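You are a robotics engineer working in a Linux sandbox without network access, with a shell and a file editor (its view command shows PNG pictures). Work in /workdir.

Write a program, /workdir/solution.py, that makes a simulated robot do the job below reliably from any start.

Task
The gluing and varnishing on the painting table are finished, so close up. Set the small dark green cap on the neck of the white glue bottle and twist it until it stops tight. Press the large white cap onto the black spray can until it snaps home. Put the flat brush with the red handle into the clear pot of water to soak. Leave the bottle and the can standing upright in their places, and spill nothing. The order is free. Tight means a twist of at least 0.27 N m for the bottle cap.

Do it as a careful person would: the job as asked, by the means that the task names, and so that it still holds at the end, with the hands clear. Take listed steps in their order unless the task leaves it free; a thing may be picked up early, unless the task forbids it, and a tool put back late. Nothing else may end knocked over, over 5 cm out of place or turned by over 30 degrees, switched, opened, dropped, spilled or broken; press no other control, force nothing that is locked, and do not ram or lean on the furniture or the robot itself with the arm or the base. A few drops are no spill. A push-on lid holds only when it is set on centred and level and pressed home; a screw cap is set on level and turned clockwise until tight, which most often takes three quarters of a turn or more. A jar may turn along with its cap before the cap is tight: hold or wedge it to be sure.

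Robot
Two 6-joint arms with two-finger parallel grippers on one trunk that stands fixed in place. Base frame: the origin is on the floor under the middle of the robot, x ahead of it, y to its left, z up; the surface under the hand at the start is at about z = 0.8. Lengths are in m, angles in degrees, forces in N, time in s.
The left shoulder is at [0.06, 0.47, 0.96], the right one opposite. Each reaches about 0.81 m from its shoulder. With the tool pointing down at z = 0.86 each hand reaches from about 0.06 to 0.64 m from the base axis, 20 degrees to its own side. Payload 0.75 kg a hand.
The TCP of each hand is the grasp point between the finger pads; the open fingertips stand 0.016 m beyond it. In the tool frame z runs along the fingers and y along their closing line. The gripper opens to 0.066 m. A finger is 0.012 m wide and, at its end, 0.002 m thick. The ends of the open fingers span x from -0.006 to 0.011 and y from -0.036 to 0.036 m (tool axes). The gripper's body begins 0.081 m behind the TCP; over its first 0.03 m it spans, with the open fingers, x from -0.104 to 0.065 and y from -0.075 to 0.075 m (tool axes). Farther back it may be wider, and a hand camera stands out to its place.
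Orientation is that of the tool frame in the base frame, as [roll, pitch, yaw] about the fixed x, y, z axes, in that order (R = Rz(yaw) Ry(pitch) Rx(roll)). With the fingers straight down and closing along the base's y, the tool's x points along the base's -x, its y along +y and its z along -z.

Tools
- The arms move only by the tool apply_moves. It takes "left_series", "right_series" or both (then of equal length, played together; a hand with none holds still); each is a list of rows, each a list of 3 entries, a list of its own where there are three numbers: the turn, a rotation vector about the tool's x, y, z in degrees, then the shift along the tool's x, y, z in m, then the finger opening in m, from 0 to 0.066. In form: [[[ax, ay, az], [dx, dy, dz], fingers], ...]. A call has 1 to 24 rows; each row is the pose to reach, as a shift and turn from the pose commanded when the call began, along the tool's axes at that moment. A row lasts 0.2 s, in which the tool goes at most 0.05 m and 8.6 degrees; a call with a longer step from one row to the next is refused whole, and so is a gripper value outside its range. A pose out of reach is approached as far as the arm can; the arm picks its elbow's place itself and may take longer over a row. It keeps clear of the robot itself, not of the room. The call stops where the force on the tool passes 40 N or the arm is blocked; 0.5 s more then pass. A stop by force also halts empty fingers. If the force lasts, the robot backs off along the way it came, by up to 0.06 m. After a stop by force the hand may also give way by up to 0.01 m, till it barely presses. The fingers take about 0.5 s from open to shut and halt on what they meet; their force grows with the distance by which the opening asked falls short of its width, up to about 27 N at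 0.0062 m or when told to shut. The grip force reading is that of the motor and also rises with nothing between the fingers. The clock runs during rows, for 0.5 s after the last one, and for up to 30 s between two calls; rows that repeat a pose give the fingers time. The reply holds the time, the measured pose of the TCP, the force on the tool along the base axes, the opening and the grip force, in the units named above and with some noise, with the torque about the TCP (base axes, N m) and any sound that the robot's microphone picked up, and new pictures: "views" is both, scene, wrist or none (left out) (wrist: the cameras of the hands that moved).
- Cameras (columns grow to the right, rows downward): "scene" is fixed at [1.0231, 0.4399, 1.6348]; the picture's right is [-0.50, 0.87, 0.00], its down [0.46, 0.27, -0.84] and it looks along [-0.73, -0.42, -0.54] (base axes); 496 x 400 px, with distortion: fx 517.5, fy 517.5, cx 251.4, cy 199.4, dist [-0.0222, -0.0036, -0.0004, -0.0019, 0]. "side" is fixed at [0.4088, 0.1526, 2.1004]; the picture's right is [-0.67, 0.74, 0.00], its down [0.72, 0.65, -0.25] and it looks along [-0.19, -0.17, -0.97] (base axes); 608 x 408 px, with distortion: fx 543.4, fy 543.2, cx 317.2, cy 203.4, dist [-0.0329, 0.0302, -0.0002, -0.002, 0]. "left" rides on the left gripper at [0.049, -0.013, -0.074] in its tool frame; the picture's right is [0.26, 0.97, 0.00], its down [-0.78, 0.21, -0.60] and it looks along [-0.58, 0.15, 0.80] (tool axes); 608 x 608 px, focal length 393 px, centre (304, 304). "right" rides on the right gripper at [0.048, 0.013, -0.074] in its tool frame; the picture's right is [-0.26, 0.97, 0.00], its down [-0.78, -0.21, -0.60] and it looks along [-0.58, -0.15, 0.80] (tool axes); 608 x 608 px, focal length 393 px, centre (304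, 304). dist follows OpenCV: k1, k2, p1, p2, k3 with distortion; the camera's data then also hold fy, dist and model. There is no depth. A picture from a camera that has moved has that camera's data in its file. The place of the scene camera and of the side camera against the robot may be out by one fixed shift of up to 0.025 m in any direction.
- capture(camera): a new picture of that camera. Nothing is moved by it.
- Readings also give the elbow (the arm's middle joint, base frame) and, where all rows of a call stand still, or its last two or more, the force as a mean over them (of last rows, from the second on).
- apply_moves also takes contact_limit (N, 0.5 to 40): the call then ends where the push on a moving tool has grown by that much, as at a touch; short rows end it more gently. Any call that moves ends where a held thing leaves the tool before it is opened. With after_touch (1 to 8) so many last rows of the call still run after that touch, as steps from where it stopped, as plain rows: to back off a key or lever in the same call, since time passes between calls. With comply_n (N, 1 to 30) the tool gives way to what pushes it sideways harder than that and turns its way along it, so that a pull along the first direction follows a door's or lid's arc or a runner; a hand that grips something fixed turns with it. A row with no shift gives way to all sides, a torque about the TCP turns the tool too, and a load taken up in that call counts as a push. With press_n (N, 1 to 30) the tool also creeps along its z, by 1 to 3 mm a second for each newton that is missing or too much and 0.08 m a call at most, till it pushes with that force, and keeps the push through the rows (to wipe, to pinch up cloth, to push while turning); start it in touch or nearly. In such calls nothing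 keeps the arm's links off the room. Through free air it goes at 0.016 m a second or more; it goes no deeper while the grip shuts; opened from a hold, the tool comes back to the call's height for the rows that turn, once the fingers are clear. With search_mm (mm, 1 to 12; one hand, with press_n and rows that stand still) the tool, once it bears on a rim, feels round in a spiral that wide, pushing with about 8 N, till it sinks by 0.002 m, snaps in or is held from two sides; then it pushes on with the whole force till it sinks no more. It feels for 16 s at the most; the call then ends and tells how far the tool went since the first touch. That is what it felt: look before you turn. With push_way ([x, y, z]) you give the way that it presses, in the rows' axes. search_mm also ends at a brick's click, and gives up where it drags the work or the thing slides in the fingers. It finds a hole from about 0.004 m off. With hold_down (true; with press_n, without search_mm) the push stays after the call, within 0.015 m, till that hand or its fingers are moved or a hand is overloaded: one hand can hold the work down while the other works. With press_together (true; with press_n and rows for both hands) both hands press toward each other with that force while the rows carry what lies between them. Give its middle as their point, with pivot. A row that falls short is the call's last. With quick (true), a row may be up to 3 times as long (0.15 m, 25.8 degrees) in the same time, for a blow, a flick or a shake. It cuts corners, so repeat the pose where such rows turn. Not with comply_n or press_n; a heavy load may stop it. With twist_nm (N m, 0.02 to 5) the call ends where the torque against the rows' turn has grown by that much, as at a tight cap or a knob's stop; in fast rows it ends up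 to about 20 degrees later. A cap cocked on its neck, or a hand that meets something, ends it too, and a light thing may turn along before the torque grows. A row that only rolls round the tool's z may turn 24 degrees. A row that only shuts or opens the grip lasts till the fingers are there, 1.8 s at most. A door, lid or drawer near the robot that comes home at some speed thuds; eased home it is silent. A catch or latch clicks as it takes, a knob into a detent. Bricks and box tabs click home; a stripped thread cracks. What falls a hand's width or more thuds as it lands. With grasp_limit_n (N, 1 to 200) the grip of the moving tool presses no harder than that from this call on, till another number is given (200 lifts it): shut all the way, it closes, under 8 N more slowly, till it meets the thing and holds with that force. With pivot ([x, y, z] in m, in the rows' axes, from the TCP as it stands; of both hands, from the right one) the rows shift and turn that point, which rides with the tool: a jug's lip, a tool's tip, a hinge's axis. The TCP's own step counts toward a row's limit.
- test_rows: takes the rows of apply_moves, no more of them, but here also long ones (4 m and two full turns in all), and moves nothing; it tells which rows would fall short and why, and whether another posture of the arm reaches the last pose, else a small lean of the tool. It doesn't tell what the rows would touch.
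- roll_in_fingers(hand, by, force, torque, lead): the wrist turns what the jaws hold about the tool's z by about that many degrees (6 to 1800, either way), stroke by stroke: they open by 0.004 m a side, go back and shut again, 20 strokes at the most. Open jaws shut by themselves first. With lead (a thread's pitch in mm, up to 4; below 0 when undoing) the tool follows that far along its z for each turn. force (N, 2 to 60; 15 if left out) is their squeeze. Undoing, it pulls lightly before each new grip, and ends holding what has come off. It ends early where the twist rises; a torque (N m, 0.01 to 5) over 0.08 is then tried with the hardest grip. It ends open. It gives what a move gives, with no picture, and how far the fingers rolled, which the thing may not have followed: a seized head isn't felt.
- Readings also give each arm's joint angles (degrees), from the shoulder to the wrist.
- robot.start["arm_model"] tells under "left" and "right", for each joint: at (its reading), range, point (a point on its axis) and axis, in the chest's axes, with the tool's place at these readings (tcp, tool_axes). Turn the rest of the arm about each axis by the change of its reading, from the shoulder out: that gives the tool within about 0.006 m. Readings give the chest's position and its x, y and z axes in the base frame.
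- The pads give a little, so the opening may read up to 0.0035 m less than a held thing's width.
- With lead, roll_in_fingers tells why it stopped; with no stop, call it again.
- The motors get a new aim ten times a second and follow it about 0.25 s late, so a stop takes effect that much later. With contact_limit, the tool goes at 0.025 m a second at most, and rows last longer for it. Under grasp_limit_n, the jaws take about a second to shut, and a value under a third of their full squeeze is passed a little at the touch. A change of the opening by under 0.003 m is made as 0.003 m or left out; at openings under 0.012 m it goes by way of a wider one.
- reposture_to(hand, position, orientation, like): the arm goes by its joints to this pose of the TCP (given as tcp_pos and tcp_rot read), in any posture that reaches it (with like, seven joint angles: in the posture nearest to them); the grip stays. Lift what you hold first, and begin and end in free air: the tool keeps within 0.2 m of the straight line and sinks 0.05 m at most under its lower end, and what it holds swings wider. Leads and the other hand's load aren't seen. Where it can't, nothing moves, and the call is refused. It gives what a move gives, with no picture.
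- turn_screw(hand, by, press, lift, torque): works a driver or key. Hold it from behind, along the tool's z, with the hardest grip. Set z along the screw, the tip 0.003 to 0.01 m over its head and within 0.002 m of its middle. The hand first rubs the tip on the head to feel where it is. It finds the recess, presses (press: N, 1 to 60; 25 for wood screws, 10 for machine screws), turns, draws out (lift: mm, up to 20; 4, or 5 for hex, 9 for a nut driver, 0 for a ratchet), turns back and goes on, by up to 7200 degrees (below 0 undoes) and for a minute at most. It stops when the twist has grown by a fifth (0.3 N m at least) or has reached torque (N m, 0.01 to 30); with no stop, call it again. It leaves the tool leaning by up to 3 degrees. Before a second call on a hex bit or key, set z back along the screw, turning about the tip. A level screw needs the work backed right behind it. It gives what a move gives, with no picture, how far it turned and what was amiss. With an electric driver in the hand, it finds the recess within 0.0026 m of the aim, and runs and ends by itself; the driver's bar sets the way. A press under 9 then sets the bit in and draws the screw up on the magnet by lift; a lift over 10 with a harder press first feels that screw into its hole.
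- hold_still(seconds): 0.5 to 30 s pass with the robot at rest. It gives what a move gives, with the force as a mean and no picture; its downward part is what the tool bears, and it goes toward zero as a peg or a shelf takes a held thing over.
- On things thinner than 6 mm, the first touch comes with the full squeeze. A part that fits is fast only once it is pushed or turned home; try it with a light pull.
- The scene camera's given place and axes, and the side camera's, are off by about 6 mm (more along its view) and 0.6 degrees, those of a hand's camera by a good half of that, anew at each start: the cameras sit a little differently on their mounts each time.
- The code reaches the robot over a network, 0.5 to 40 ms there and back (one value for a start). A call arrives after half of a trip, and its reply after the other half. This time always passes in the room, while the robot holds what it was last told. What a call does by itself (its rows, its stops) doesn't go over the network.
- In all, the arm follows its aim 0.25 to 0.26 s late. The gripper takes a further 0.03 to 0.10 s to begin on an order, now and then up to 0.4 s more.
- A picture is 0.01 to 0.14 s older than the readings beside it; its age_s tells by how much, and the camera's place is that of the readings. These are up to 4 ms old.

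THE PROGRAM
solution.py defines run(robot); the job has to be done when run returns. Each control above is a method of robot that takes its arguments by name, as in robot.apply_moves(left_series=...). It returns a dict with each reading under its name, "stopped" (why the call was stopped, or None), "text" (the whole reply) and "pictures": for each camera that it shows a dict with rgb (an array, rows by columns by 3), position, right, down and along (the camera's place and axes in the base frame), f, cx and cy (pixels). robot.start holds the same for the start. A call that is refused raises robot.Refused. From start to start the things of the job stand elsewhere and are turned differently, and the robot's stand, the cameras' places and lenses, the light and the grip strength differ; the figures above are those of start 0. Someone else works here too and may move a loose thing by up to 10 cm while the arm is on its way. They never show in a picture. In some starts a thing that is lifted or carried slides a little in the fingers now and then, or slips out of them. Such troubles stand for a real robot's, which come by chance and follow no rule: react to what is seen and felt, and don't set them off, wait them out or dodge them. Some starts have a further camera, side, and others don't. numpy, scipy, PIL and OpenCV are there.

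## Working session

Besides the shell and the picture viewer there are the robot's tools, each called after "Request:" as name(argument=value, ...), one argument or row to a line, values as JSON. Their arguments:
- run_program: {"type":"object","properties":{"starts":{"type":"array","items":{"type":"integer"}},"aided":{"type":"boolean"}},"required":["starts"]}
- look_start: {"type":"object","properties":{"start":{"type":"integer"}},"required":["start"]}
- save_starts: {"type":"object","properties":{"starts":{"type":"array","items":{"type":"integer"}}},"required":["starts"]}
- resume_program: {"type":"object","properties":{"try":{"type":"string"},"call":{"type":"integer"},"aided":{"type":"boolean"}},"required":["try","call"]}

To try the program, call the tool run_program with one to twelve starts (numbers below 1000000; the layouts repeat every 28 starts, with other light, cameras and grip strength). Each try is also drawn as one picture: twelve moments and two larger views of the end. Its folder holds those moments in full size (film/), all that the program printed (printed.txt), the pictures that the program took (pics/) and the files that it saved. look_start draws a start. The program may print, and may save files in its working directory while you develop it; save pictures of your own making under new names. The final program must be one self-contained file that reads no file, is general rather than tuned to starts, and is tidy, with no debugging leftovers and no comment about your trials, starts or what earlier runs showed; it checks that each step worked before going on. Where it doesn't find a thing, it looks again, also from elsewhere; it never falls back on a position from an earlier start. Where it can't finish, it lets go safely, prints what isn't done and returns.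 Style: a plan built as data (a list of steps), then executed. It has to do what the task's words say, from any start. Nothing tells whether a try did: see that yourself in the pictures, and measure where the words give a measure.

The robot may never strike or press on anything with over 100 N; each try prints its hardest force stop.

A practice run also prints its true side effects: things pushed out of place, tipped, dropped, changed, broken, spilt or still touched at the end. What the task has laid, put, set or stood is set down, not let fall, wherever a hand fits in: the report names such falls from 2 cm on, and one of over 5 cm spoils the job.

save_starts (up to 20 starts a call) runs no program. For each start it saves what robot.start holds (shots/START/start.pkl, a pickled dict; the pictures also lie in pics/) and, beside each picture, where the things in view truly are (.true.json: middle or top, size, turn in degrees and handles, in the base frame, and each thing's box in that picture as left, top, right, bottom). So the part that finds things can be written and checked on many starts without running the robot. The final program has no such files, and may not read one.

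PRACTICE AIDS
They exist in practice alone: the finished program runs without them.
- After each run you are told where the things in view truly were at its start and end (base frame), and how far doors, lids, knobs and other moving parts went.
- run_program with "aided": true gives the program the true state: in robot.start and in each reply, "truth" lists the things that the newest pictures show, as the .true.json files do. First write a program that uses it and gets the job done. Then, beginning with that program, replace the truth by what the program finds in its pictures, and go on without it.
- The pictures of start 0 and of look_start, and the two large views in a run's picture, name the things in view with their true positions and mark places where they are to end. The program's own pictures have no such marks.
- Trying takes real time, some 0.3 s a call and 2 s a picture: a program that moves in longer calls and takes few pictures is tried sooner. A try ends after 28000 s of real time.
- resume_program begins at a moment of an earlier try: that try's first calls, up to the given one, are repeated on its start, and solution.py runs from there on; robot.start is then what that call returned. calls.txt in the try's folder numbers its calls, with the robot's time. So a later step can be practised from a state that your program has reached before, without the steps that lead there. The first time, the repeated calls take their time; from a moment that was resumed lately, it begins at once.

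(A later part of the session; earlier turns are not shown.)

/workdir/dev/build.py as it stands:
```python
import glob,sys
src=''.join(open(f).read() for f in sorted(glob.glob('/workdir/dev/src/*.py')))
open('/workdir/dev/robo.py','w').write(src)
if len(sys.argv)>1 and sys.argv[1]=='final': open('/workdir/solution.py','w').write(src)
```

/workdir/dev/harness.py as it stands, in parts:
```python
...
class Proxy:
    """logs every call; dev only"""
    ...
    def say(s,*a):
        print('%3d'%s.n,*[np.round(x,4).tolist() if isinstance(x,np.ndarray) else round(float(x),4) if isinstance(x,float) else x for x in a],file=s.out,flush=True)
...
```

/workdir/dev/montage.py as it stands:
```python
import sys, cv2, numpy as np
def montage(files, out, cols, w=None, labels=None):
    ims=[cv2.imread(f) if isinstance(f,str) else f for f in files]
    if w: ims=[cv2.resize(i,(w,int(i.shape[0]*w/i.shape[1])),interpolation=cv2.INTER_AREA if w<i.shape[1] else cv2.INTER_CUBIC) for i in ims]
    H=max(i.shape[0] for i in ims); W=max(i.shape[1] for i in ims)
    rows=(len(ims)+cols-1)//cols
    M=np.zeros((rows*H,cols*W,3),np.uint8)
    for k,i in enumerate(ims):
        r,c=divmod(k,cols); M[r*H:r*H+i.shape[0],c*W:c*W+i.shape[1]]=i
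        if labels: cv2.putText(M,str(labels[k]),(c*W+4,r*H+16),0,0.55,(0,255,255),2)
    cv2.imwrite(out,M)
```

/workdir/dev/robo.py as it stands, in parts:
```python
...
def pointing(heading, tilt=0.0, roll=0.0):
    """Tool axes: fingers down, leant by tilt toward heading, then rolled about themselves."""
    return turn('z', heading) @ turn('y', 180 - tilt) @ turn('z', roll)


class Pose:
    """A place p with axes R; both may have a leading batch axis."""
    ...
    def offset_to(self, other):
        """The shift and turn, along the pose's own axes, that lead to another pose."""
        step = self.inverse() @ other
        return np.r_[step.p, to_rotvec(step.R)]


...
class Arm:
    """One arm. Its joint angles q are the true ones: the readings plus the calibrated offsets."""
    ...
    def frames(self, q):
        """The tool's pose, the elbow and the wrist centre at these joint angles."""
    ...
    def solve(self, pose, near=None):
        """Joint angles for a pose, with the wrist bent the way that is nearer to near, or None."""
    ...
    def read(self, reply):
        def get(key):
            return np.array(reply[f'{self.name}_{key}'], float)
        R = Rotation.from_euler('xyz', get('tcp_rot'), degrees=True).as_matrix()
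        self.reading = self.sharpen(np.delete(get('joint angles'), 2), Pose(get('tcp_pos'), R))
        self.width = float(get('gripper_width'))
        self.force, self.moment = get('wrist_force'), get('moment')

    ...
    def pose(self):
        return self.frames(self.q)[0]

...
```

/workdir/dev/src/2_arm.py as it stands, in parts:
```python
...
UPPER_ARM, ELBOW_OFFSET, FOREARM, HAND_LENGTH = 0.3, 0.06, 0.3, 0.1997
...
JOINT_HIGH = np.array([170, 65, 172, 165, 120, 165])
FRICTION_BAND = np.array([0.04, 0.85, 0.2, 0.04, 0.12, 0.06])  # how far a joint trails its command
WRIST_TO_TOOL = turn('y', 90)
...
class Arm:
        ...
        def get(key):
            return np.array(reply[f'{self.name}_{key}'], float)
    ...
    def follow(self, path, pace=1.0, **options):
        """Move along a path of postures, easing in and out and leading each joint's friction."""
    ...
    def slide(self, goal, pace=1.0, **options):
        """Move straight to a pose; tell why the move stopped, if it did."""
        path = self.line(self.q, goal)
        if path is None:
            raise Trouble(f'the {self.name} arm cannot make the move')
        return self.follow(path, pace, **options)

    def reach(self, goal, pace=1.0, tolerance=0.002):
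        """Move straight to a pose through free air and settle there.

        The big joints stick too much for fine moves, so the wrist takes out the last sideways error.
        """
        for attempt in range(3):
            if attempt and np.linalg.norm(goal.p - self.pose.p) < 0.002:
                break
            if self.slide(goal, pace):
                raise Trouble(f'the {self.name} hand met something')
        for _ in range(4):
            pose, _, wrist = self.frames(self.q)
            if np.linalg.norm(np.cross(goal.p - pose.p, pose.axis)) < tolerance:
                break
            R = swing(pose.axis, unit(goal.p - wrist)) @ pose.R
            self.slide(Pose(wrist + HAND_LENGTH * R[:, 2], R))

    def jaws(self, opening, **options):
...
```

```bash
cd /workdir; cat runs/015_start4/dev.txt;  tail -n +16 runs/015_start5/dev.txt
```

```text
  1 right 8 0.0126 [0.15, -0.6, 0.12, -0.05, -0.4, -0.3] [-0.19, -0.25, 0.08, 0.06, 0.52, 0.36] [0.2721, -0.347, 1.1576]
  2 left 25 0.0275 [0.16, 0.28, -0.35, 0.08, 0.22, 0.22] [-0.12, -1.13, 0.55, -0.12, -0.34, -0.28] [0.2583, 0.1136, 1.1846]
  4 left 15 0.0171 [-0.15, -0.84, 0.6, 0.43, -0.58, 0.08] [0.02, -0.29, -0.05, -0.55, 0.24, -0.35] [0.3184, 0.2974, 1.1345]
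  6 left 8 0.0098 [-0.08, -1.16, 0.38, -0.36, 0.05, 0.13] [0.1, 0.03, -0.03, -0.1, -0.06, -0.48] [0.254, 0.3236, 1.154]
  8 left 21 0.0245 [-2.17, -1.08, 0.92, 1.06, 0.74, -2.11] [2.19, -0.05, -0.97, -1.16, -0.56, 1.63] [0.271, 0.3839, 1.1744]
 10 left 16 0.0157 [1.19, -0.02, -0.2, -0.19, -0.31, 1.25] [1.0, 0.59, -0.77, -0.89, -0.01, 0.26] [0.439, 0.2957, 1.1633]
 14 left 76 0.1031 [0.27, -0.02, -0.51, -0.28, -0.04, -0.29] [0.8, 0.61, -0.46, -0.61, 0.02, 0.67] [0.3695, 0.1961, 1.1642]
 16 left 20 0.0435 [-0.32, -0.78, -0.22, 0.3, -0.24, 0.02] [1.12, -0.31, 0.16, -0.96, 0.02, 0.53] [0.272, 0.348, 1.1601]
 18 right 20 0.0346 [0.15, 0.46, 0.21, -0.41, 0.58, 0.57] [-0.26, 0.39, -0.41, 0.39, -0.06, -0.33] [0.2591, -0.1153, 1.1813]
 20 right 15 0.0163 [0.39, -0.04, -0.17, 0.22, 0.17, 0.5] [-0.65, -0.81, 0.16, 0.09, -0.23, -0.83] [0.318, -0.294, 1.1346]
 22 right 8 0.016 [-0.69, -0.62, -0.05, -0.03, -0.06, -0.5] [0.13, -0.23, 0.21, 0.2, -0.17, -0.33] [0.2563, -0.3225, 1.1538]
 24 right 21 0.0167 [-0.54, -0.47, 0.37, 0.52, 0.24, -0.82] [0.59, -0.38, -0.56, -0.31, -0.23, 0.36] [0.2735, -0.3794, 1.1748]
 26 right 16 0.0188 [0.26, 0.41, -0.08, -0.16, -0.41, 0.48] [0.33, 0.44, -0.47, -0.08, 0.42, -0.24] [0.4434, -0.3014, 1.1598]
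 30 right 76 0.1066 [0.23, 0.6, -0.49, -0.08, 0.51, -0.22] [0.18, 0.25, -0.07, -0.0, -0.09, 0.1] [0.3698, -0.1961, 1.16]
 32 right 20 0.0268 [-0.1, -0.31, -0.38, 0.29, 0.0, 0.35] [0.37, -0.54, 0.45, -0.37, -0.2, -0.28] [0.2725, -0.3467, 1.1588]
 33 goal [0.34, 0.3, 1.1]
 34      err [-1.9, 0.1, -0.8] [0.9, 0.81, -0.61, -0.86, -0.25, 0.53] [-0.04, 0.85, -0.2, 0.04, -0.12, -0.06]
 35      err [-0.3, -1.1, -0.5] [0.65, 0.95, -0.86, -0.75, 0.15, 0.58] [-0.04, 0.85, -0.2, 0.04, 0.12, -0.01]
 36      err [1.1, -0.9, 0.5] [0.68, 0.79, -0.5, -0.95, 0.14, 0.55] [-0.0, 0.69, 0.17, -0.04, 0.11, -0.04]
 37      err [1.2, -0.8, 0.5] [0.71, 0.78, -0.49, -1.0, 0.55, 0.54] [0.02, 0.68, 0.18, -0.04, 0.12, -0.04]
 38      err [-0.1, 1.4, 0.3] [0.68, 0.81, -0.56, -0.63, 0.4, 0.55] [-0.01, 0.71, 0.11, 0.04, -0.03, -0.04]
 39      err [-0.7, 1.0, 0.5] [0.69, 0.8, -0.51, -0.5, -0.06, 0.67] [0.0, 0.7, 0.16, 0.04, -0.12, 0.06]
 39 goal [0.34, 0.3, 1.06]
 40      err [0.2, -1.7, 3.5] [0.46, -0.62, 0.06, -0.59, -0.22, 0.59] [-0.04, -0.72, 0.2, -0.04, -0.12, -0.02]
 41      err [-0.5, -1.4, 1.0] [0.27, 0.56, 0.1, -0.68, -0.1, 0.46] [-0.04, 0.46, 0.2, -0.04, 0.0, -0.06]
 42      err [-0.3, -0.0, 0.0] [0.44, 0.59, -0.13, -1.0, 0.19, 0.59] [0.04, 0.49, -0.02, -0.04, 0.12, 0.06]
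 42 goal [0.34, 0.3, 1.04]
 43      err [-0.5, 0.7, 1.0] [0.3, 1.1, 0.12, -0.78, -0.24, 0.4] [-0.04, 0.85, 0.2, 0.04, -0.12, -0.06]
 44      err [-0.3, 0.6, -0.3] [0.3, 0.91, 0.08, -0.69, -0.43, 0.4] [-0.03, 0.66, 0.16, 0.04, -0.12, -0.06]
 45      err [0.1, 0.7, -1.3] [0.35, 0.71, 0.11, -0.59, -0.62, 0.44] [0.02, 0.46, 0.18, 0.04, -0.12, -0.02]
 46      err [0.7, -0.5, -1.5] [0.41, 0.7, 0.09, -0.69, -0.35, 0.46] [0.04, 0.44, 0.17, -0.04, 0.12, -0.0]
 47      err [0.6, -0.5, -1.9] [0.4, 0.71, 0.0, -0.71, -0.03, 0.46] [0.03, 0.45, 0.08, -0.04, 0.12, 0.01]
 47 goal [0.36, 0.3, 1.04]
 48      err [-0.8, -0.0, -3.3] [0.32, 1.11, -0.92, -0.81, 0.5, 0.4] [-0.04, 0.85, -0.2, -0.04, 0.12, -0.06]
 49      err [0.2, 0.3, -0.5] [0.43, 1.03, -0.92, -0.91, 0.47, 0.54] [0.04, 0.77, -0.2, -0.04, 0.1, 0.06]
 49 goal [0.36, 0.31, 1.04]
 50      err [2.1, -2.5, 1.3] [0.1, -1.01, 0.21, -0.82, 0.14, 0.16] [-0.04, -0.85, 0.2, 0.04, -0.12, -0.06]
 51      err [-0.3, 1.0, 0.6] [0.16, -0.93, 0.24, -0.71, -0.07, 0.22] [0.02, -0.77, 0.2, 0.04, -0.12, -0.0]
 52      err [-0.6, 1.2, 0.6] [0.35, -0.81, 0.09, -0.8, -0.17, 0.35] [0.04, -0.65, 0.06, -0.04, -0.12, 0.06]
 53      err [-0.6, 1.2, 0.6] [0.35, -0.74, 0.02, -0.5, -0.37, 0.21] [0.04, -0.58, -0.02, 0.04, -0.12, -0.06]
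 54      err [0.7, -0.3, 0.5] [0.48, -0.77, 0.03, -0.71, -0.18, 0.36] [0.04, -0.61, -0.01, -0.04, 0.08, 0.06]
 55      err [0.1, 0.3, 0.4] [0.52, -0.62, -0.16, -0.61, 0.12, 0.4] [0.04, -0.46, -0.19, 0.04, 0.12, 0.06]
 55 goal [0.36, 0.31, 1.03]
 56      err [-0.7, 1.6, 1.6] [0.77, 1.03, 0.15, -0.8, -0.29, 0.65] [0.04, 0.85, 0.12, -0.04, -0.12, 0.06]
 57      err [-0.5, 0.2, -1.8] [0.81, 0.82, -0.27, -0.88, -0.39, 0.71] [0.04, 0.64, -0.2, -0.04, -0.12, 0.06]
 58      err [0.4, -0.8, -1.8] [0.74, 0.79, -0.23, -0.91, -0.24, 0.64] [-0.03, 0.61, -0.16, -0.04, 0.03, -0.01]
 59      err [0.4, -0.9, -1.9] [0.66, 0.78, -0.24, -0.96, 0.09, 0.64] [-0.04, 0.6, -0.17, -0.04, 0.12, -0.01]
 60      err [0.2, -0.4, -2.0] [0.49, 0.79, -0.28, -0.73, 0.24, 0.5] [-0.04, 0.61, -0.2, 0.04, 0.12, -0.06]
 60 goal [0.355, 0.31, 1.03]
 61      err [0.1, -0.0, -2.3] [0.39, -0.93, -0.02, -0.42, 0.35, 0.41] [-0.04, -0.85, 0.05, 0.04, 0.12, -0.06]
 62      err [-1.8, -1.0, -0.6] [0.21, -0.88, -0.45, -0.62, 0.26, 0.16] [-0.04, -0.8, -0.2, -0.04, 0.03, -0.06]
 63      err [-1.2, -0.1, -0.1] [0.22, -0.34, -0.6, -0.82, 0.03, 0.19] [-0.04, -0.26, -0.2, -0.04, -0.12, -0.04]
 64      err [-0.3, 0.3, 0.4] [0.35, -0.38, -0.46, -1.02, -0.25, 0.44] [0.04, -0.3, -0.07, -0.04, -0.12, 0.06]
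 64 goal [0.355, 0.31, 1.05]
 65      err [1.5, 1.7, 0.6] [0.62, -0.83, -0.6, -0.83, 0.18, 0.7] [0.04, -0.75, -0.2, 0.04, 0.12, 0.06]
 66      err [1.0, 0.9, 1.5] [0.72, 0.13, -0.45, -0.64, 0.21, 0.8] [0.04, 0.21, -0.05, 0.04, 0.12, 0.06]
 67      err [0.0, -0.7, 1.6] [0.56, 0.85, 0.02, -0.55, 0.11, 0.64] [-0.04, 0.85, 0.2, 0.04, 0.02, -0.06]
 68      err [-0.1, -1.1, 1.1] [0.49, 0.76, 0.03, -0.8, 0.3, 0.63] [-0.04, 0.76, 0.2, -0.04, 0.12, -0.06]
 69      err [0.4, 0.1, 1.0] [0.71, 0.78, -0.02, -1.09, 0.45, 0.97] [0.04, 0.79, 0.15, -0.04, 0.12, 0.06]
 33 goal [0.34, 0.3, 1.1]
 34      err [-1.6, -0.1, -2.1] [0.56, 0.57, -0.39, -0.66, -0.4, 0.17] [-0.04, 0.67, -0.2, 0.04, -0.12, -0.06]
 35      err [-0.3, -1.4, -1.1] [0.27, -0.86, -0.6, -0.56, -0.1, -0.01] [-0.04, -0.77, -0.2, 0.04, 0.12, -0.06]
 36      err [0.3, -0.1, -0.3] [0.33, -0.66, -0.67, -0.72, 0.19, 0.03] [0.02, -0.56, -0.2, -0.04, 0.12, -0.01]
 36 goal [0.34, 0.3, 1.06]
 37      err [1.1, -0.5, 2.9] [0.16, -0.34, 0.03, -0.43, 0.1, -0.12] [-0.04, -0.24, 0.2, 0.04, 0.03, -0.06]
 38      err [-0.8, -0.3, -0.5] [0.11, 0.98, -0.31, -0.53, 0.5, -0.17] [-0.04, 0.85, -0.14, -0.04, 0.12, -0.06]
 39      err [-0.1, -0.7, -1.9] [0.11, 0.82, -0.4, -0.72, 0.36, -0.12] [-0.03, 0.69, -0.2, -0.04, -0.02, -0.01]
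 40      err [0.9, 0.4, -2.1] [0.12, 0.7, -0.31, -0.51, 0.51, -0.08] [-0.02, 0.57, -0.11, 0.04, 0.12, 0.03]
 41      err [-0.4, -0.1, -2.3] [0.12, 0.73, -0.38, -0.58, 0.51, -0.13] [-0.03, 0.6, -0.18, -0.03, 0.12, -0.02]
 41 goal [0.34, 0.3, 1.04]
 42      err [0.6, 0.1, 0.3] [0.24, 0.69, 0.37, -0.69, -0.12, 0.47] [0.04, 0.57, 0.2, -0.04, -0.12, 0.06]
 43      err [0.5, 0.3, -1.3] [0.26, 0.64, 0.12, -0.5, 0.45, 0.41] [0.04, 0.51, -0.05, 0.04, 0.12, 0.0]
 44      err [-0.1, -0.4, -1.2] [0.28, 0.61, 0.17, -0.65, 0.42, 0.39] [0.04, 0.48, 0.0, -0.04, 0.09, -0.02]
 44 goal [0.36, 0.3, 1.04]
 45      err [-2.3, -0.3, -5.1] [0.09, 0.52, -0.49, -0.85, 0.26, 0.14] [-0.04, 0.39, -0.2, -0.04, -0.07, -0.06]
 46      err [-0.5, 0.4, -3.6] [0.04, -1.12, -0.72, -0.74, 0.13, -0.01] [-0.04, -0.85, -0.2, 0.04, -0.12, -0.06]
 47      err [1.0, 0.2, 0.4] [0.04, -1.2, -0.55, -0.54, 0.14, -0.13] [-0.04, -0.85, -0.03, 0.04, -0.11, -0.06]
 48      err [1.0, 0.3, 1.7] [0.11, -0.98, -0.56, -0.45, 0.68, -0.06] [0.03, -0.63, -0.04, 0.04, 0.12, 0.0]
 49      err [0.3, -0.7, 2.3] [0.08, -0.95, -0.48, -0.54, 0.78, -0.14] [0.01, -0.6, 0.04, -0.04, 0.12, -0.06]
 50      err [-1.1, 0.4, 2.3] [0.13, -0.88, -0.56, -0.67, 0.56, -0.01] [0.04, -0.53, -0.04, -0.04, -0.1, 0.06]
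 51      err [-1.3, 0.5, 2.6] [0.13, -0.84, -0.55, -0.73, 0.16, -0.01] [0.04, -0.49, -0.03, -0.04, -0.12, 0.06]
 51 goal [0.36, 0.31, 1.04]
 52      err [0.1, -0.7, 4.5] [-0.1, -1.09, 0.41, -0.64, -0.49, 0.01] [-0.04, -0.74, 0.2, 0.04, -0.12, 0.06]
 53      err [0.3, 1.0, 0.2] [0.08, 0.03, 0.19, -0.65, -0.2, 0.2] [0.04, 0.38, -0.02, 0.03, 0.12, 0.06]
 54      err [1.0, -0.0, -0.2] [0.11, 0.01, 0.13, -0.55, -0.13, 0.1] [0.04, 0.37, -0.08, 0.04, 0.12, -0.04]
 55      err [1.2, 0.8, -0.7] [0.3, 0.04, 0.01, -0.52, 0.22, 0.27] [0.04, 0.39, -0.2, 0.04, 0.12, 0.06]
 56      err [0.5, 1.2, -0.8] [0.36, 0.06, -0.03, -0.24, 0.23, 0.18] [0.04, 0.41, -0.2, 0.04, 0.12, -0.03]
 57      err [-0.2, -0.8, -0.8] [0.3, -0.01, 0.04, -0.37, -0.06, 0.01] [-0.02, 0.34, -0.13, -0.04, -0.12, -0.06]
 57 goal [0.36, 0.31, 1.03]
 58      err [-0.8, 0.1, 1.6] [0.67, 0.85, 0.28, -0.99, -0.05, 0.61] [0.04, 0.85, 0.11, -0.04, -0.11, 0.06]
 59      err [-0.9, 0.1, 1.1] [0.61, 0.85, 0.18, -0.98, -0.17, 0.55] [-0.02, 0.85, 0.01, -0.03, -0.12, -0.0]
 60      err [0.2, -0.7, 0.9] [0.46, 0.8, 0.2, -0.89, -0.06, 0.45] [-0.04, 0.8, 0.03, 0.04, -0.01, -0.06]
 61      err [0.0, -0.1, 0.0] [0.36, 0.81, 0.01, -0.82, 0.3, 0.45] [-0.04, 0.81, -0.16, 0.04, 0.12, -0.06]
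 61 goal [0.355, 0.31, 1.03]
 62      err [-0.1, 0.8, -2.9] [0.42, -1.08, 0.08, -0.68, 0.43, 0.63] [0.03, -0.85, -0.09, 0.04, 0.12, 0.06]
 63      err [-1.5, 1.3, -1.8] [0.31, -1.02, -0.45, -0.48, 0.39, 0.26] [-0.04, -0.79, -0.2, 0.04, 0.08, -0.06]
 64      err [-1.2, 0.2, -1.1] [0.36, -0.47, -0.72, -0.67, 0.2, 0.44] [0.01, -0.24, -0.2, -0.04, -0.12, 0.06]
 65      err [-0.5, -0.0, -0.2] [0.38, -0.45, -0.56, -0.79, -0.11, 0.48] [0.04, -0.22, -0.05, -0.04, -0.12, 0.06]
 65 goal [0.355, 0.31, 1.05]
 66      err [-0.1, 0.2, -0.6] [0.35, -0.79, -1.15, -0.7, 0.68, 0.64] [0.01, -0.56, -0.2, 0.04, 0.12, 0.06]
```

```bash
cd /workdir/dev; cat > ../solution.py <<'E'
import sys,time; sys.path.insert(0,'/workdir/dev')
from robo import *
from harness import Proxy
def run(robot):
    r=Proxy(robot); L=Arm(r,'left')
    aim=[L.pose]
    def cmd(qs):
        rows=[]
        for q in qs:
            six=aim[0].offset_to(L.frames(q)[0]); rows.append([six[3:].tolist(),six[:3].tolist(),.066])
        aim[0]=L.frames(qs[-1])[0]; L.read(r.apply_moves(left_series=rows))
    q0=L.solve(Pose([.36,.2,1.08],pointing(-30))); r.say(q0)
    cmd(np.linspace(L.q,q0,16)[1:]); cmd([q0])
    for mode in range(3):
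      r.say('mode',mode)
      d=np.array([0,0,0,.1,.1,0]); q=q0.copy()
      for s in [1]*6+[-1]*9+[1]*3:
        q=q+s*d
        cmd([[q],[q+[0,0,0,0,0,4],q],[q+[0,0,0,1,1,0],q]][mode]); r.say(s,'cmd',(q-q0).round(2),'lag',(q-L.q).round(2),'tcp',((L.pose.p-L.frames(q)[0].p)*1e3).round(1))
E
```

```text
(no output)
```

Request:
run_program(
  starts=[4],
  aided=true,
)

```text
start 4: the program ran to its end; ended at 50 s after 56 calls; force stops 0; side effects: none; picture: runs/016_start4/film.png
truly, at the start (base frame, m): glue bottle middle [0.4, 0.054, 0.878], turned -131.0 degrees; spray can middle [0.468, -0.268, 0.905], turned 172.0 degrees; small brush middle [0.292, -0.032, 0.805], turned -67.0 degrees; brush pot middle [0.452, -0.129, 0.86], turned -79.0 degrees; spray nozzle middle [0.468, -0.268, 1.022], slid to -0.0 (shut 0.0, open 0.003); spray can cap middle [0.36, -0.31, 0.827], turned -90.0 degrees; bottle cap middle [0.34, 0.13, 0.809], turned -90.0 degrees
truly, at the end (base frame, m): glue bottle middle [0.4, 0.054, 0.878], turned -131.0 degrees; spray can middle [0.468, -0.268, 0.905], turned 172.0 degrees; small brush middle [0.292, -0.032, 0.805], turned -67.0 degrees; brush pot middle [0.452, -0.129, 0.86], turned -79.0 degrees; spray nozzle middle [0.468, -0.268, 1.022], slid to -0.0 (shut 0.0, open 0.003); bottle cap middle [0.34, 0.13, 0.809], turned -90.0 degrees; spray can cap middle [0.36, -0.31, 0.827], turned -90.0 degrees
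truly, parts that move: spray nozzle slides from 0 (shut) to 3 (open) mm: -0 at the start, -0 to -0 on the way, -0 at the end
```

```bash
cd /workdir; cat runs/016_start4/dev.txt
```

```text
  0 [41.9872, 8.8364, 74.9487, -0.0, 96.2149, 11.9872]
  2 mode 0
  3 1 cmd [0.0, 0.0, 0.0, 0.1, 0.1, 0.0] lag [0.06, -1.0, 0.11, -0.31, 0.04, -0.29] tcp [1.4, -2.2, -6.5]
  4 1 cmd [0.0, 0.0, 0.0, 0.2, 0.2, 0.0] lag [0.24, -0.95, 0.01, -0.41, 0.14, 0.37] tcp [2.0, -1.5, -6.7]
  5 1 cmd [0.0, 0.0, 0.0, 0.3, 0.3, 0.0] lag [0.25, -0.94, 0.01, -0.31, 0.22, 0.38] tcp [2.5, -1.3, -6.6]
  6 1 cmd [0.0, 0.0, 0.0, 0.4, 0.4, 0.0] lag [0.24, -0.93, -0.01, -0.21, 0.33, 0.37] tcp [2.9, -1.3, -6.6]
  7 1 cmd [0.0, 0.0, 0.0, 0.5, 0.5, 0.0] lag [0.24, -0.9, -0.03, -0.11, 0.42, 0.37] tcp [3.3, -1.2, -6.5]
  8 1 cmd [0.0, 0.0, 0.0, 0.6, 0.6, 0.0] lag [0.22, -0.94, -0.0, -0.24, 0.48, 0.33] tcp [3.1, -1.9, -6.6]
  9 -1 cmd [0.0, 0.0, 0.0, 0.5, 0.5, 0.0] lag [0.22, -0.91, -0.04, -0.34, 0.39, 0.33] tcp [2.6, -1.8, -6.6]
 10 -1 cmd [0.0, 0.0, 0.0, 0.4, 0.4, 0.0] lag [0.27, -0.9, -0.03, -0.44, 0.27, 0.38] tcp [2.3, -1.5, -6.5]
 11 -1 cmd [0.0, 0.0, 0.0, 0.3, 0.3, 0.0] lag [0.29, -0.82, -0.08, -0.54, 0.14, 0.4] tcp [1.6, -1.1, -6.2]
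 12 -1 cmd [0.0, 0.0, 0.0, 0.2, 0.2, 0.0] lag [0.3, -0.81, -0.08, -0.63, 0.03, 0.41] tcp [1.1, -1.1, -6.1]
 13 -1 cmd [0.0, 0.0, 0.0, 0.1, 0.1, 0.0] lag [0.36, -0.79, -0.11, -0.73, -0.07, 0.47] tcp [0.8, -0.7, -6.1]
 14 -1 cmd [0.0, 0.0, 0.0, -0.0, 0.0, 0.0] lag [0.35, -0.75, -0.16, -0.81, -0.06, 0.47] tcp [0.4, -0.8, -6.1]
 15 -1 cmd [0.0, 0.0, 0.0, -0.1, -0.1, 0.0] lag [0.39, -0.76, -0.12, -0.4, -0.19, 0.46] tcp [1.3, 0.7, -6.0]
 16 -1 cmd [0.0, 0.0, 0.0, -0.2, -0.2, 0.0] lag [0.39, -0.78, -0.07, -0.54, -0.0, 0.46] tcp [1.6, -0.3, -5.9]
 17 -1 cmd [0.0, 0.0, 0.0, -0.3, -0.3, 0.0] lag [0.4, -0.77, -0.07, -0.64, -0.12, 0.47] tcp [1.1, -0.2, -5.8]
 18 1 cmd [0.0, 0.0, 0.0, -0.2, -0.2, 0.0] lag [0.39, -0.75, -0.08, -0.54, -0.02, 0.46] tcp [1.5, -0.1, -5.7]
 19 1 cmd [0.0, 0.0, 0.0, -0.1, -0.1, 0.0] lag [0.39, -0.75, -0.1, -0.44, 0.1, 0.46] tcp [2.0, -0.1, -5.8]
 20 1 cmd [0.0, 0.0, 0.0, -0.0, 0.0, 0.0] lag [0.37, -0.71, -0.2, -0.34, 0.27, 0.44] tcp [2.3, -0.1, -6.1]
 20 mode 1
 21 1 cmd [0.0, 0.0, 0.0, 0.1, 0.1, 0.0] lag [0.4, -0.64, -0.29, -0.44, 0.42, -0.25] tcp [2.3, -0.3, -6.0]
 22 1 cmd [0.0, 0.0, 0.0, 0.2, 0.2, 0.0] lag [0.36, -0.57, -0.37, -0.43, 0.13, -0.21] tcp [1.1, 0.4, -5.9]
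 23 1 cmd [0.0, 0.0, 0.0, 0.3, 0.3, 0.0] lag [0.33, -0.56, -0.34, -0.42, 0.21, 0.16] tcp [1.3, 0.1, -5.7]
 24 1 cmd [0.0, 0.0, 0.0, 0.4, 0.4, 0.0] lag [0.38, -0.61, -0.26, -0.42, 0.3, 0.19] tcp [2.0, -0.1, -5.6]
 25 1 cmd [0.0, 0.0, 0.0, 0.5, 0.5, 0.0] lag [0.26, -0.57, -0.3, -0.39, 0.12, -0.23] tcp [0.9, -0.1, -5.5]
 26 1 cmd [0.0, 0.0, 0.0, 0.6, 0.6, 0.0] lag [0.28, -0.5, -0.39, -0.48, 0.28, -0.24] tcp [0.8, -0.4, -5.5]
 27 -1 cmd [0.0, 0.0, 0.0, 0.5, 0.5, 0.0] lag [0.28, -0.51, -0.36, -0.49, 0.14, -0.22] tcp [0.6, -0.1, -5.4]
 28 -1 cmd [0.0, 0.0, 0.0, 0.4, 0.4, 0.0] lag [0.27, -0.47, -0.38, -0.47, 0.08, -0.13] tcp [0.3, 0.1, -5.2]
 29 -1 cmd [0.0, 0.0, 0.0, 0.3, 0.3, 0.0] lag [0.26, -0.5, -0.29, -0.46, -0.08, 0.08] tcp [0.1, 0.3, -5.0]
 30 -1 cmd [0.0, 0.0, 0.0, 0.2, 0.2, 0.0] lag [0.29, -0.44, -0.33, -0.54, -0.11, 0.01] tcp [-0.2, 0.4, -4.8]
 31 -1 cmd [0.0, 0.0, 0.0, 0.1, 0.1, 0.0] lag [0.26, -0.49, -0.2, -0.52, -0.21, -0.0] tcp [-0.2, 0.2, -4.5]
 32 -1 cmd [0.0, 0.0, 0.0, -0.0, 0.0, 0.0] lag [0.29, -0.49, -0.1, -0.6, -0.31, -0.08] tcp [-0.3, 0.2, -4.0]
 33 -1 cmd [0.0, 0.0, 0.0, -0.1, -0.1, 0.0] lag [0.26, -0.44, -0.12, -0.59, -0.37, -0.09] tcp [-0.7, 0.4, -3.7]
 34 -1 cmd [0.0, 0.0, 0.0, -0.2, -0.2, 0.0] lag [0.28, -0.42, -0.11, -0.66, -0.41, 0.13] tcp [-0.9, 0.3, -3.5]
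 35 -1 cmd [0.0, 0.0, 0.0, -0.3, -0.3, 0.0] lag [0.29, -0.48, 0.02, -0.7, -0.27, -0.05] tcp [-0.2, -0.4, -3.3]
 36 1 cmd [0.0, 0.0, 0.0, -0.2, -0.2, 0.0] lag [0.27, -0.42, -0.14, -0.44, 0.19, 0.15] tcp [1.1, -0.5, -3.7]
 37 1 cmd [0.0, 0.0, 0.0, -0.1, -0.1, 0.0] lag [0.28, -0.39, -0.2, -0.34, 0.32, -0.14] tcp [1.5, -0.3, -3.8]
 38 1 cmd [0.0, 0.0, 0.0, -0.0, 0.0, 0.0] lag [0.33, -0.42, -0.14, -0.38, 0.23, -0.01] tcp [1.6, -0.1, -3.7]
 38 mode 2
 39 1 cmd [0.0, 0.0, 0.0, 0.1, 0.1, 0.0] lag [0.4, -0.44, -0.08, -0.77, -0.12, 0.5] tcp [0.3, -0.1, -3.5]
 40 1 cmd [0.0, 0.0, 0.0, 0.2, 0.2, 0.0] lag [0.41, -0.36, -0.24, -0.49, -0.09, 0.53] tcp [0.6, 1.0, -3.8]
 41 1 cmd [0.0, 0.0, 0.0, 0.3, 0.3, 0.0] lag [0.38, -0.35, -0.25, -0.71, -0.03, 0.47] tcp [0.1, 0.3, -3.7]
 42 1 cmd [0.0, 0.0, 0.0, 0.4, 0.4, 0.0] lag [0.39, -0.37, -0.32, -0.49, -0.27, 0.48] tcp [-0.1, 1.5, -4.2]
 43 1 cmd [0.0, 0.0, 0.0, 0.5, 0.5, 0.0] lag [0.41, -0.32, -0.4, -0.8, -0.17, 0.46] tcp [-0.7, 0.8, -4.2]
 44 1 cmd [0.0, 0.0, 0.0, 0.6, 0.6, 0.0] lag [0.39, -0.32, -0.37, -0.73, -0.18, 0.43] tcp [-0.7, 0.8, -4.1]
 45 -1 cmd [0.0, 0.0, 0.0, 0.5, 0.5, 0.0] lag [0.39, -0.28, -0.37, -0.41, -0.31, 0.48] tcp [-0.3, 2.0, -3.8]
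 46 -1 cmd [0.0, 0.0, 0.0, 0.4, 0.4, 0.0] lag [0.36, -0.27, -0.33, -0.73, -0.52, 0.43] tcp [-1.6, 1.5, -3.5]
 47 -1 cmd [0.0, 0.0, 0.0, 0.3, 0.3, 0.0] lag [0.34, -0.25, -0.31, -0.79, -0.46, 0.41] tcp [-1.7, 1.1, -3.3]
 48 -1 cmd [0.0, 0.0, 0.0, 0.2, 0.2, 0.0] lag [0.28, -0.29, -0.23, -0.57, -0.05, 0.39] tcp [-0.2, 0.1, -3.2]
 49 -1 cmd [0.0, 0.0, 0.0, 0.1, 0.1, 0.0] lag [0.29, -0.25, -0.26, -0.57, -0.18, 0.32] tcp [-0.6, 0.6, -3.1]
 50 -1 cmd [0.0, 0.0, 0.0, -0.0, 0.0, 0.0] lag [0.29, -0.21, -0.29, -0.5, 0.08, 0.33] tcp [0.1, 0.3, -3.0]
 51 -1 cmd [0.0, 0.0, 0.0, -0.1, -0.1, 0.0] lag [0.36, -0.21, -0.22, -0.54, -0.31, 0.42] tcp [-0.5, 1.4, -2.6]
 52 -1 cmd [0.0, 0.0, 0.0, -0.2, -0.2, 0.0] lag [0.32, -0.23, -0.21, -0.68, -0.09, 0.38] tcp [-0.4, 0.2, -2.7]
 53 -1 cmd [0.0, 0.0, 0.0, -0.3, -0.3, 0.0] lag [0.37, -0.23, -0.17, -0.64, -0.05, 0.44] tcp [0.1, 0.4, -2.5]
 54 1 cmd [0.0, 0.0, 0.0, -0.2, -0.2, 0.0] lag [0.36, -0.22, -0.12, -0.6, -0.29, 0.42] tcp [-0.4, 0.9, -2.2]
 55 1 cmd [0.0, 0.0, 0.0, -0.1, -0.1, 0.0] lag [0.38, -0.24, -0.12, -0.44, -0.4, 0.44] tcp [-0.2, 1.7, -2.3]
 56 1 cmd [0.0, 0.0, 0.0, -0.0, 0.0, 0.0] lag [0.41, -0.2, -0.13, -0.62, -0.16, 0.44] tcp [0.1, 0.9, -2.1]
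```

```bash
cd /workdir/dev; python - <<'E'
f='src/2_arm.py'; s=open(f).read()
s=s.replace("[0.04, 0.85, 0.2, 0.04, 0.12, 0.06]","[0.04, 0.85, 0.2, 0.08, 0.2, 0.06]")
s=s.replace("""            self.slide(Pose(wrist + HAND_LENGTH * R[:, 2], R))
""","""            q = self.solve(Pose(wrist + HAND_LENGTH * R[:, 2], R), self.q)
            if q is not None:
                self.follow([self.q, q + [0, 0, 0, 0, 0, 3.5], q])
""")
s=s.replace("""        The big joints stick too much for fine moves, so the wrist takes out the last sideways error.
""","""        The big joints stick too much for fine moves, so the wrist takes out the last sideways
        error, with a little roll to and fro that works it loose.
""")
open(f,'w').write(s)
E
python build.py
cat > data.py <<'E'
import pickle,glob,json,numpy as np,cv2,os
def load(run):
    """list of (entry with latest readings, cam, picture dict with rgb)"""
    log=pickle.load(open(run+'/log.pkl','rb')); files=sorted(glob.glob(run+'/pics/*.png')); out=[]; last=None
    byc={c:[f for f in files if f.endswith('_'+c+'.png')] for c in('left','right','scene','side')}
    for e in log:
        if 'left_tcp_pos' in e: last=e
        for c,p in e['pictures'].items():
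            f=byc[c].pop(0); p=dict(p); p['rgb']=cv2.imread(f)[...,::-1].copy(); p['file']=f; p['truth']=e.get('truth'); p['n']=e['n']
            out.append((last,c,p))
    truth={}
    for e in log:
        for t in e.get('truth') or []: truth.setdefault(t['name'],t)
    start=dict(log[0]); start['pictures']={c:p for l,c,p in out if p['n']==0}
    return start,out,truth
E
cat > fing2.py <<'E'
from data import *
from montage import montage
ims=[]
for run in sorted(glob.glob('../runs/01[235]_*'))[:4]:
    start,P,T=load(run)
    for h in('left','right'):
        S=np.array([p['rgb'] for l,c,p in P if c==h]).astype(np.float32)
        m=S.mean(0)
        ims.append((255*(m/255)**.7).astype(np.uint8)[120:470,:,::-1].copy())
montage(ims,'../view/a.png',2,w=760)
E
python fing2.py
```

```text
(no output)
```

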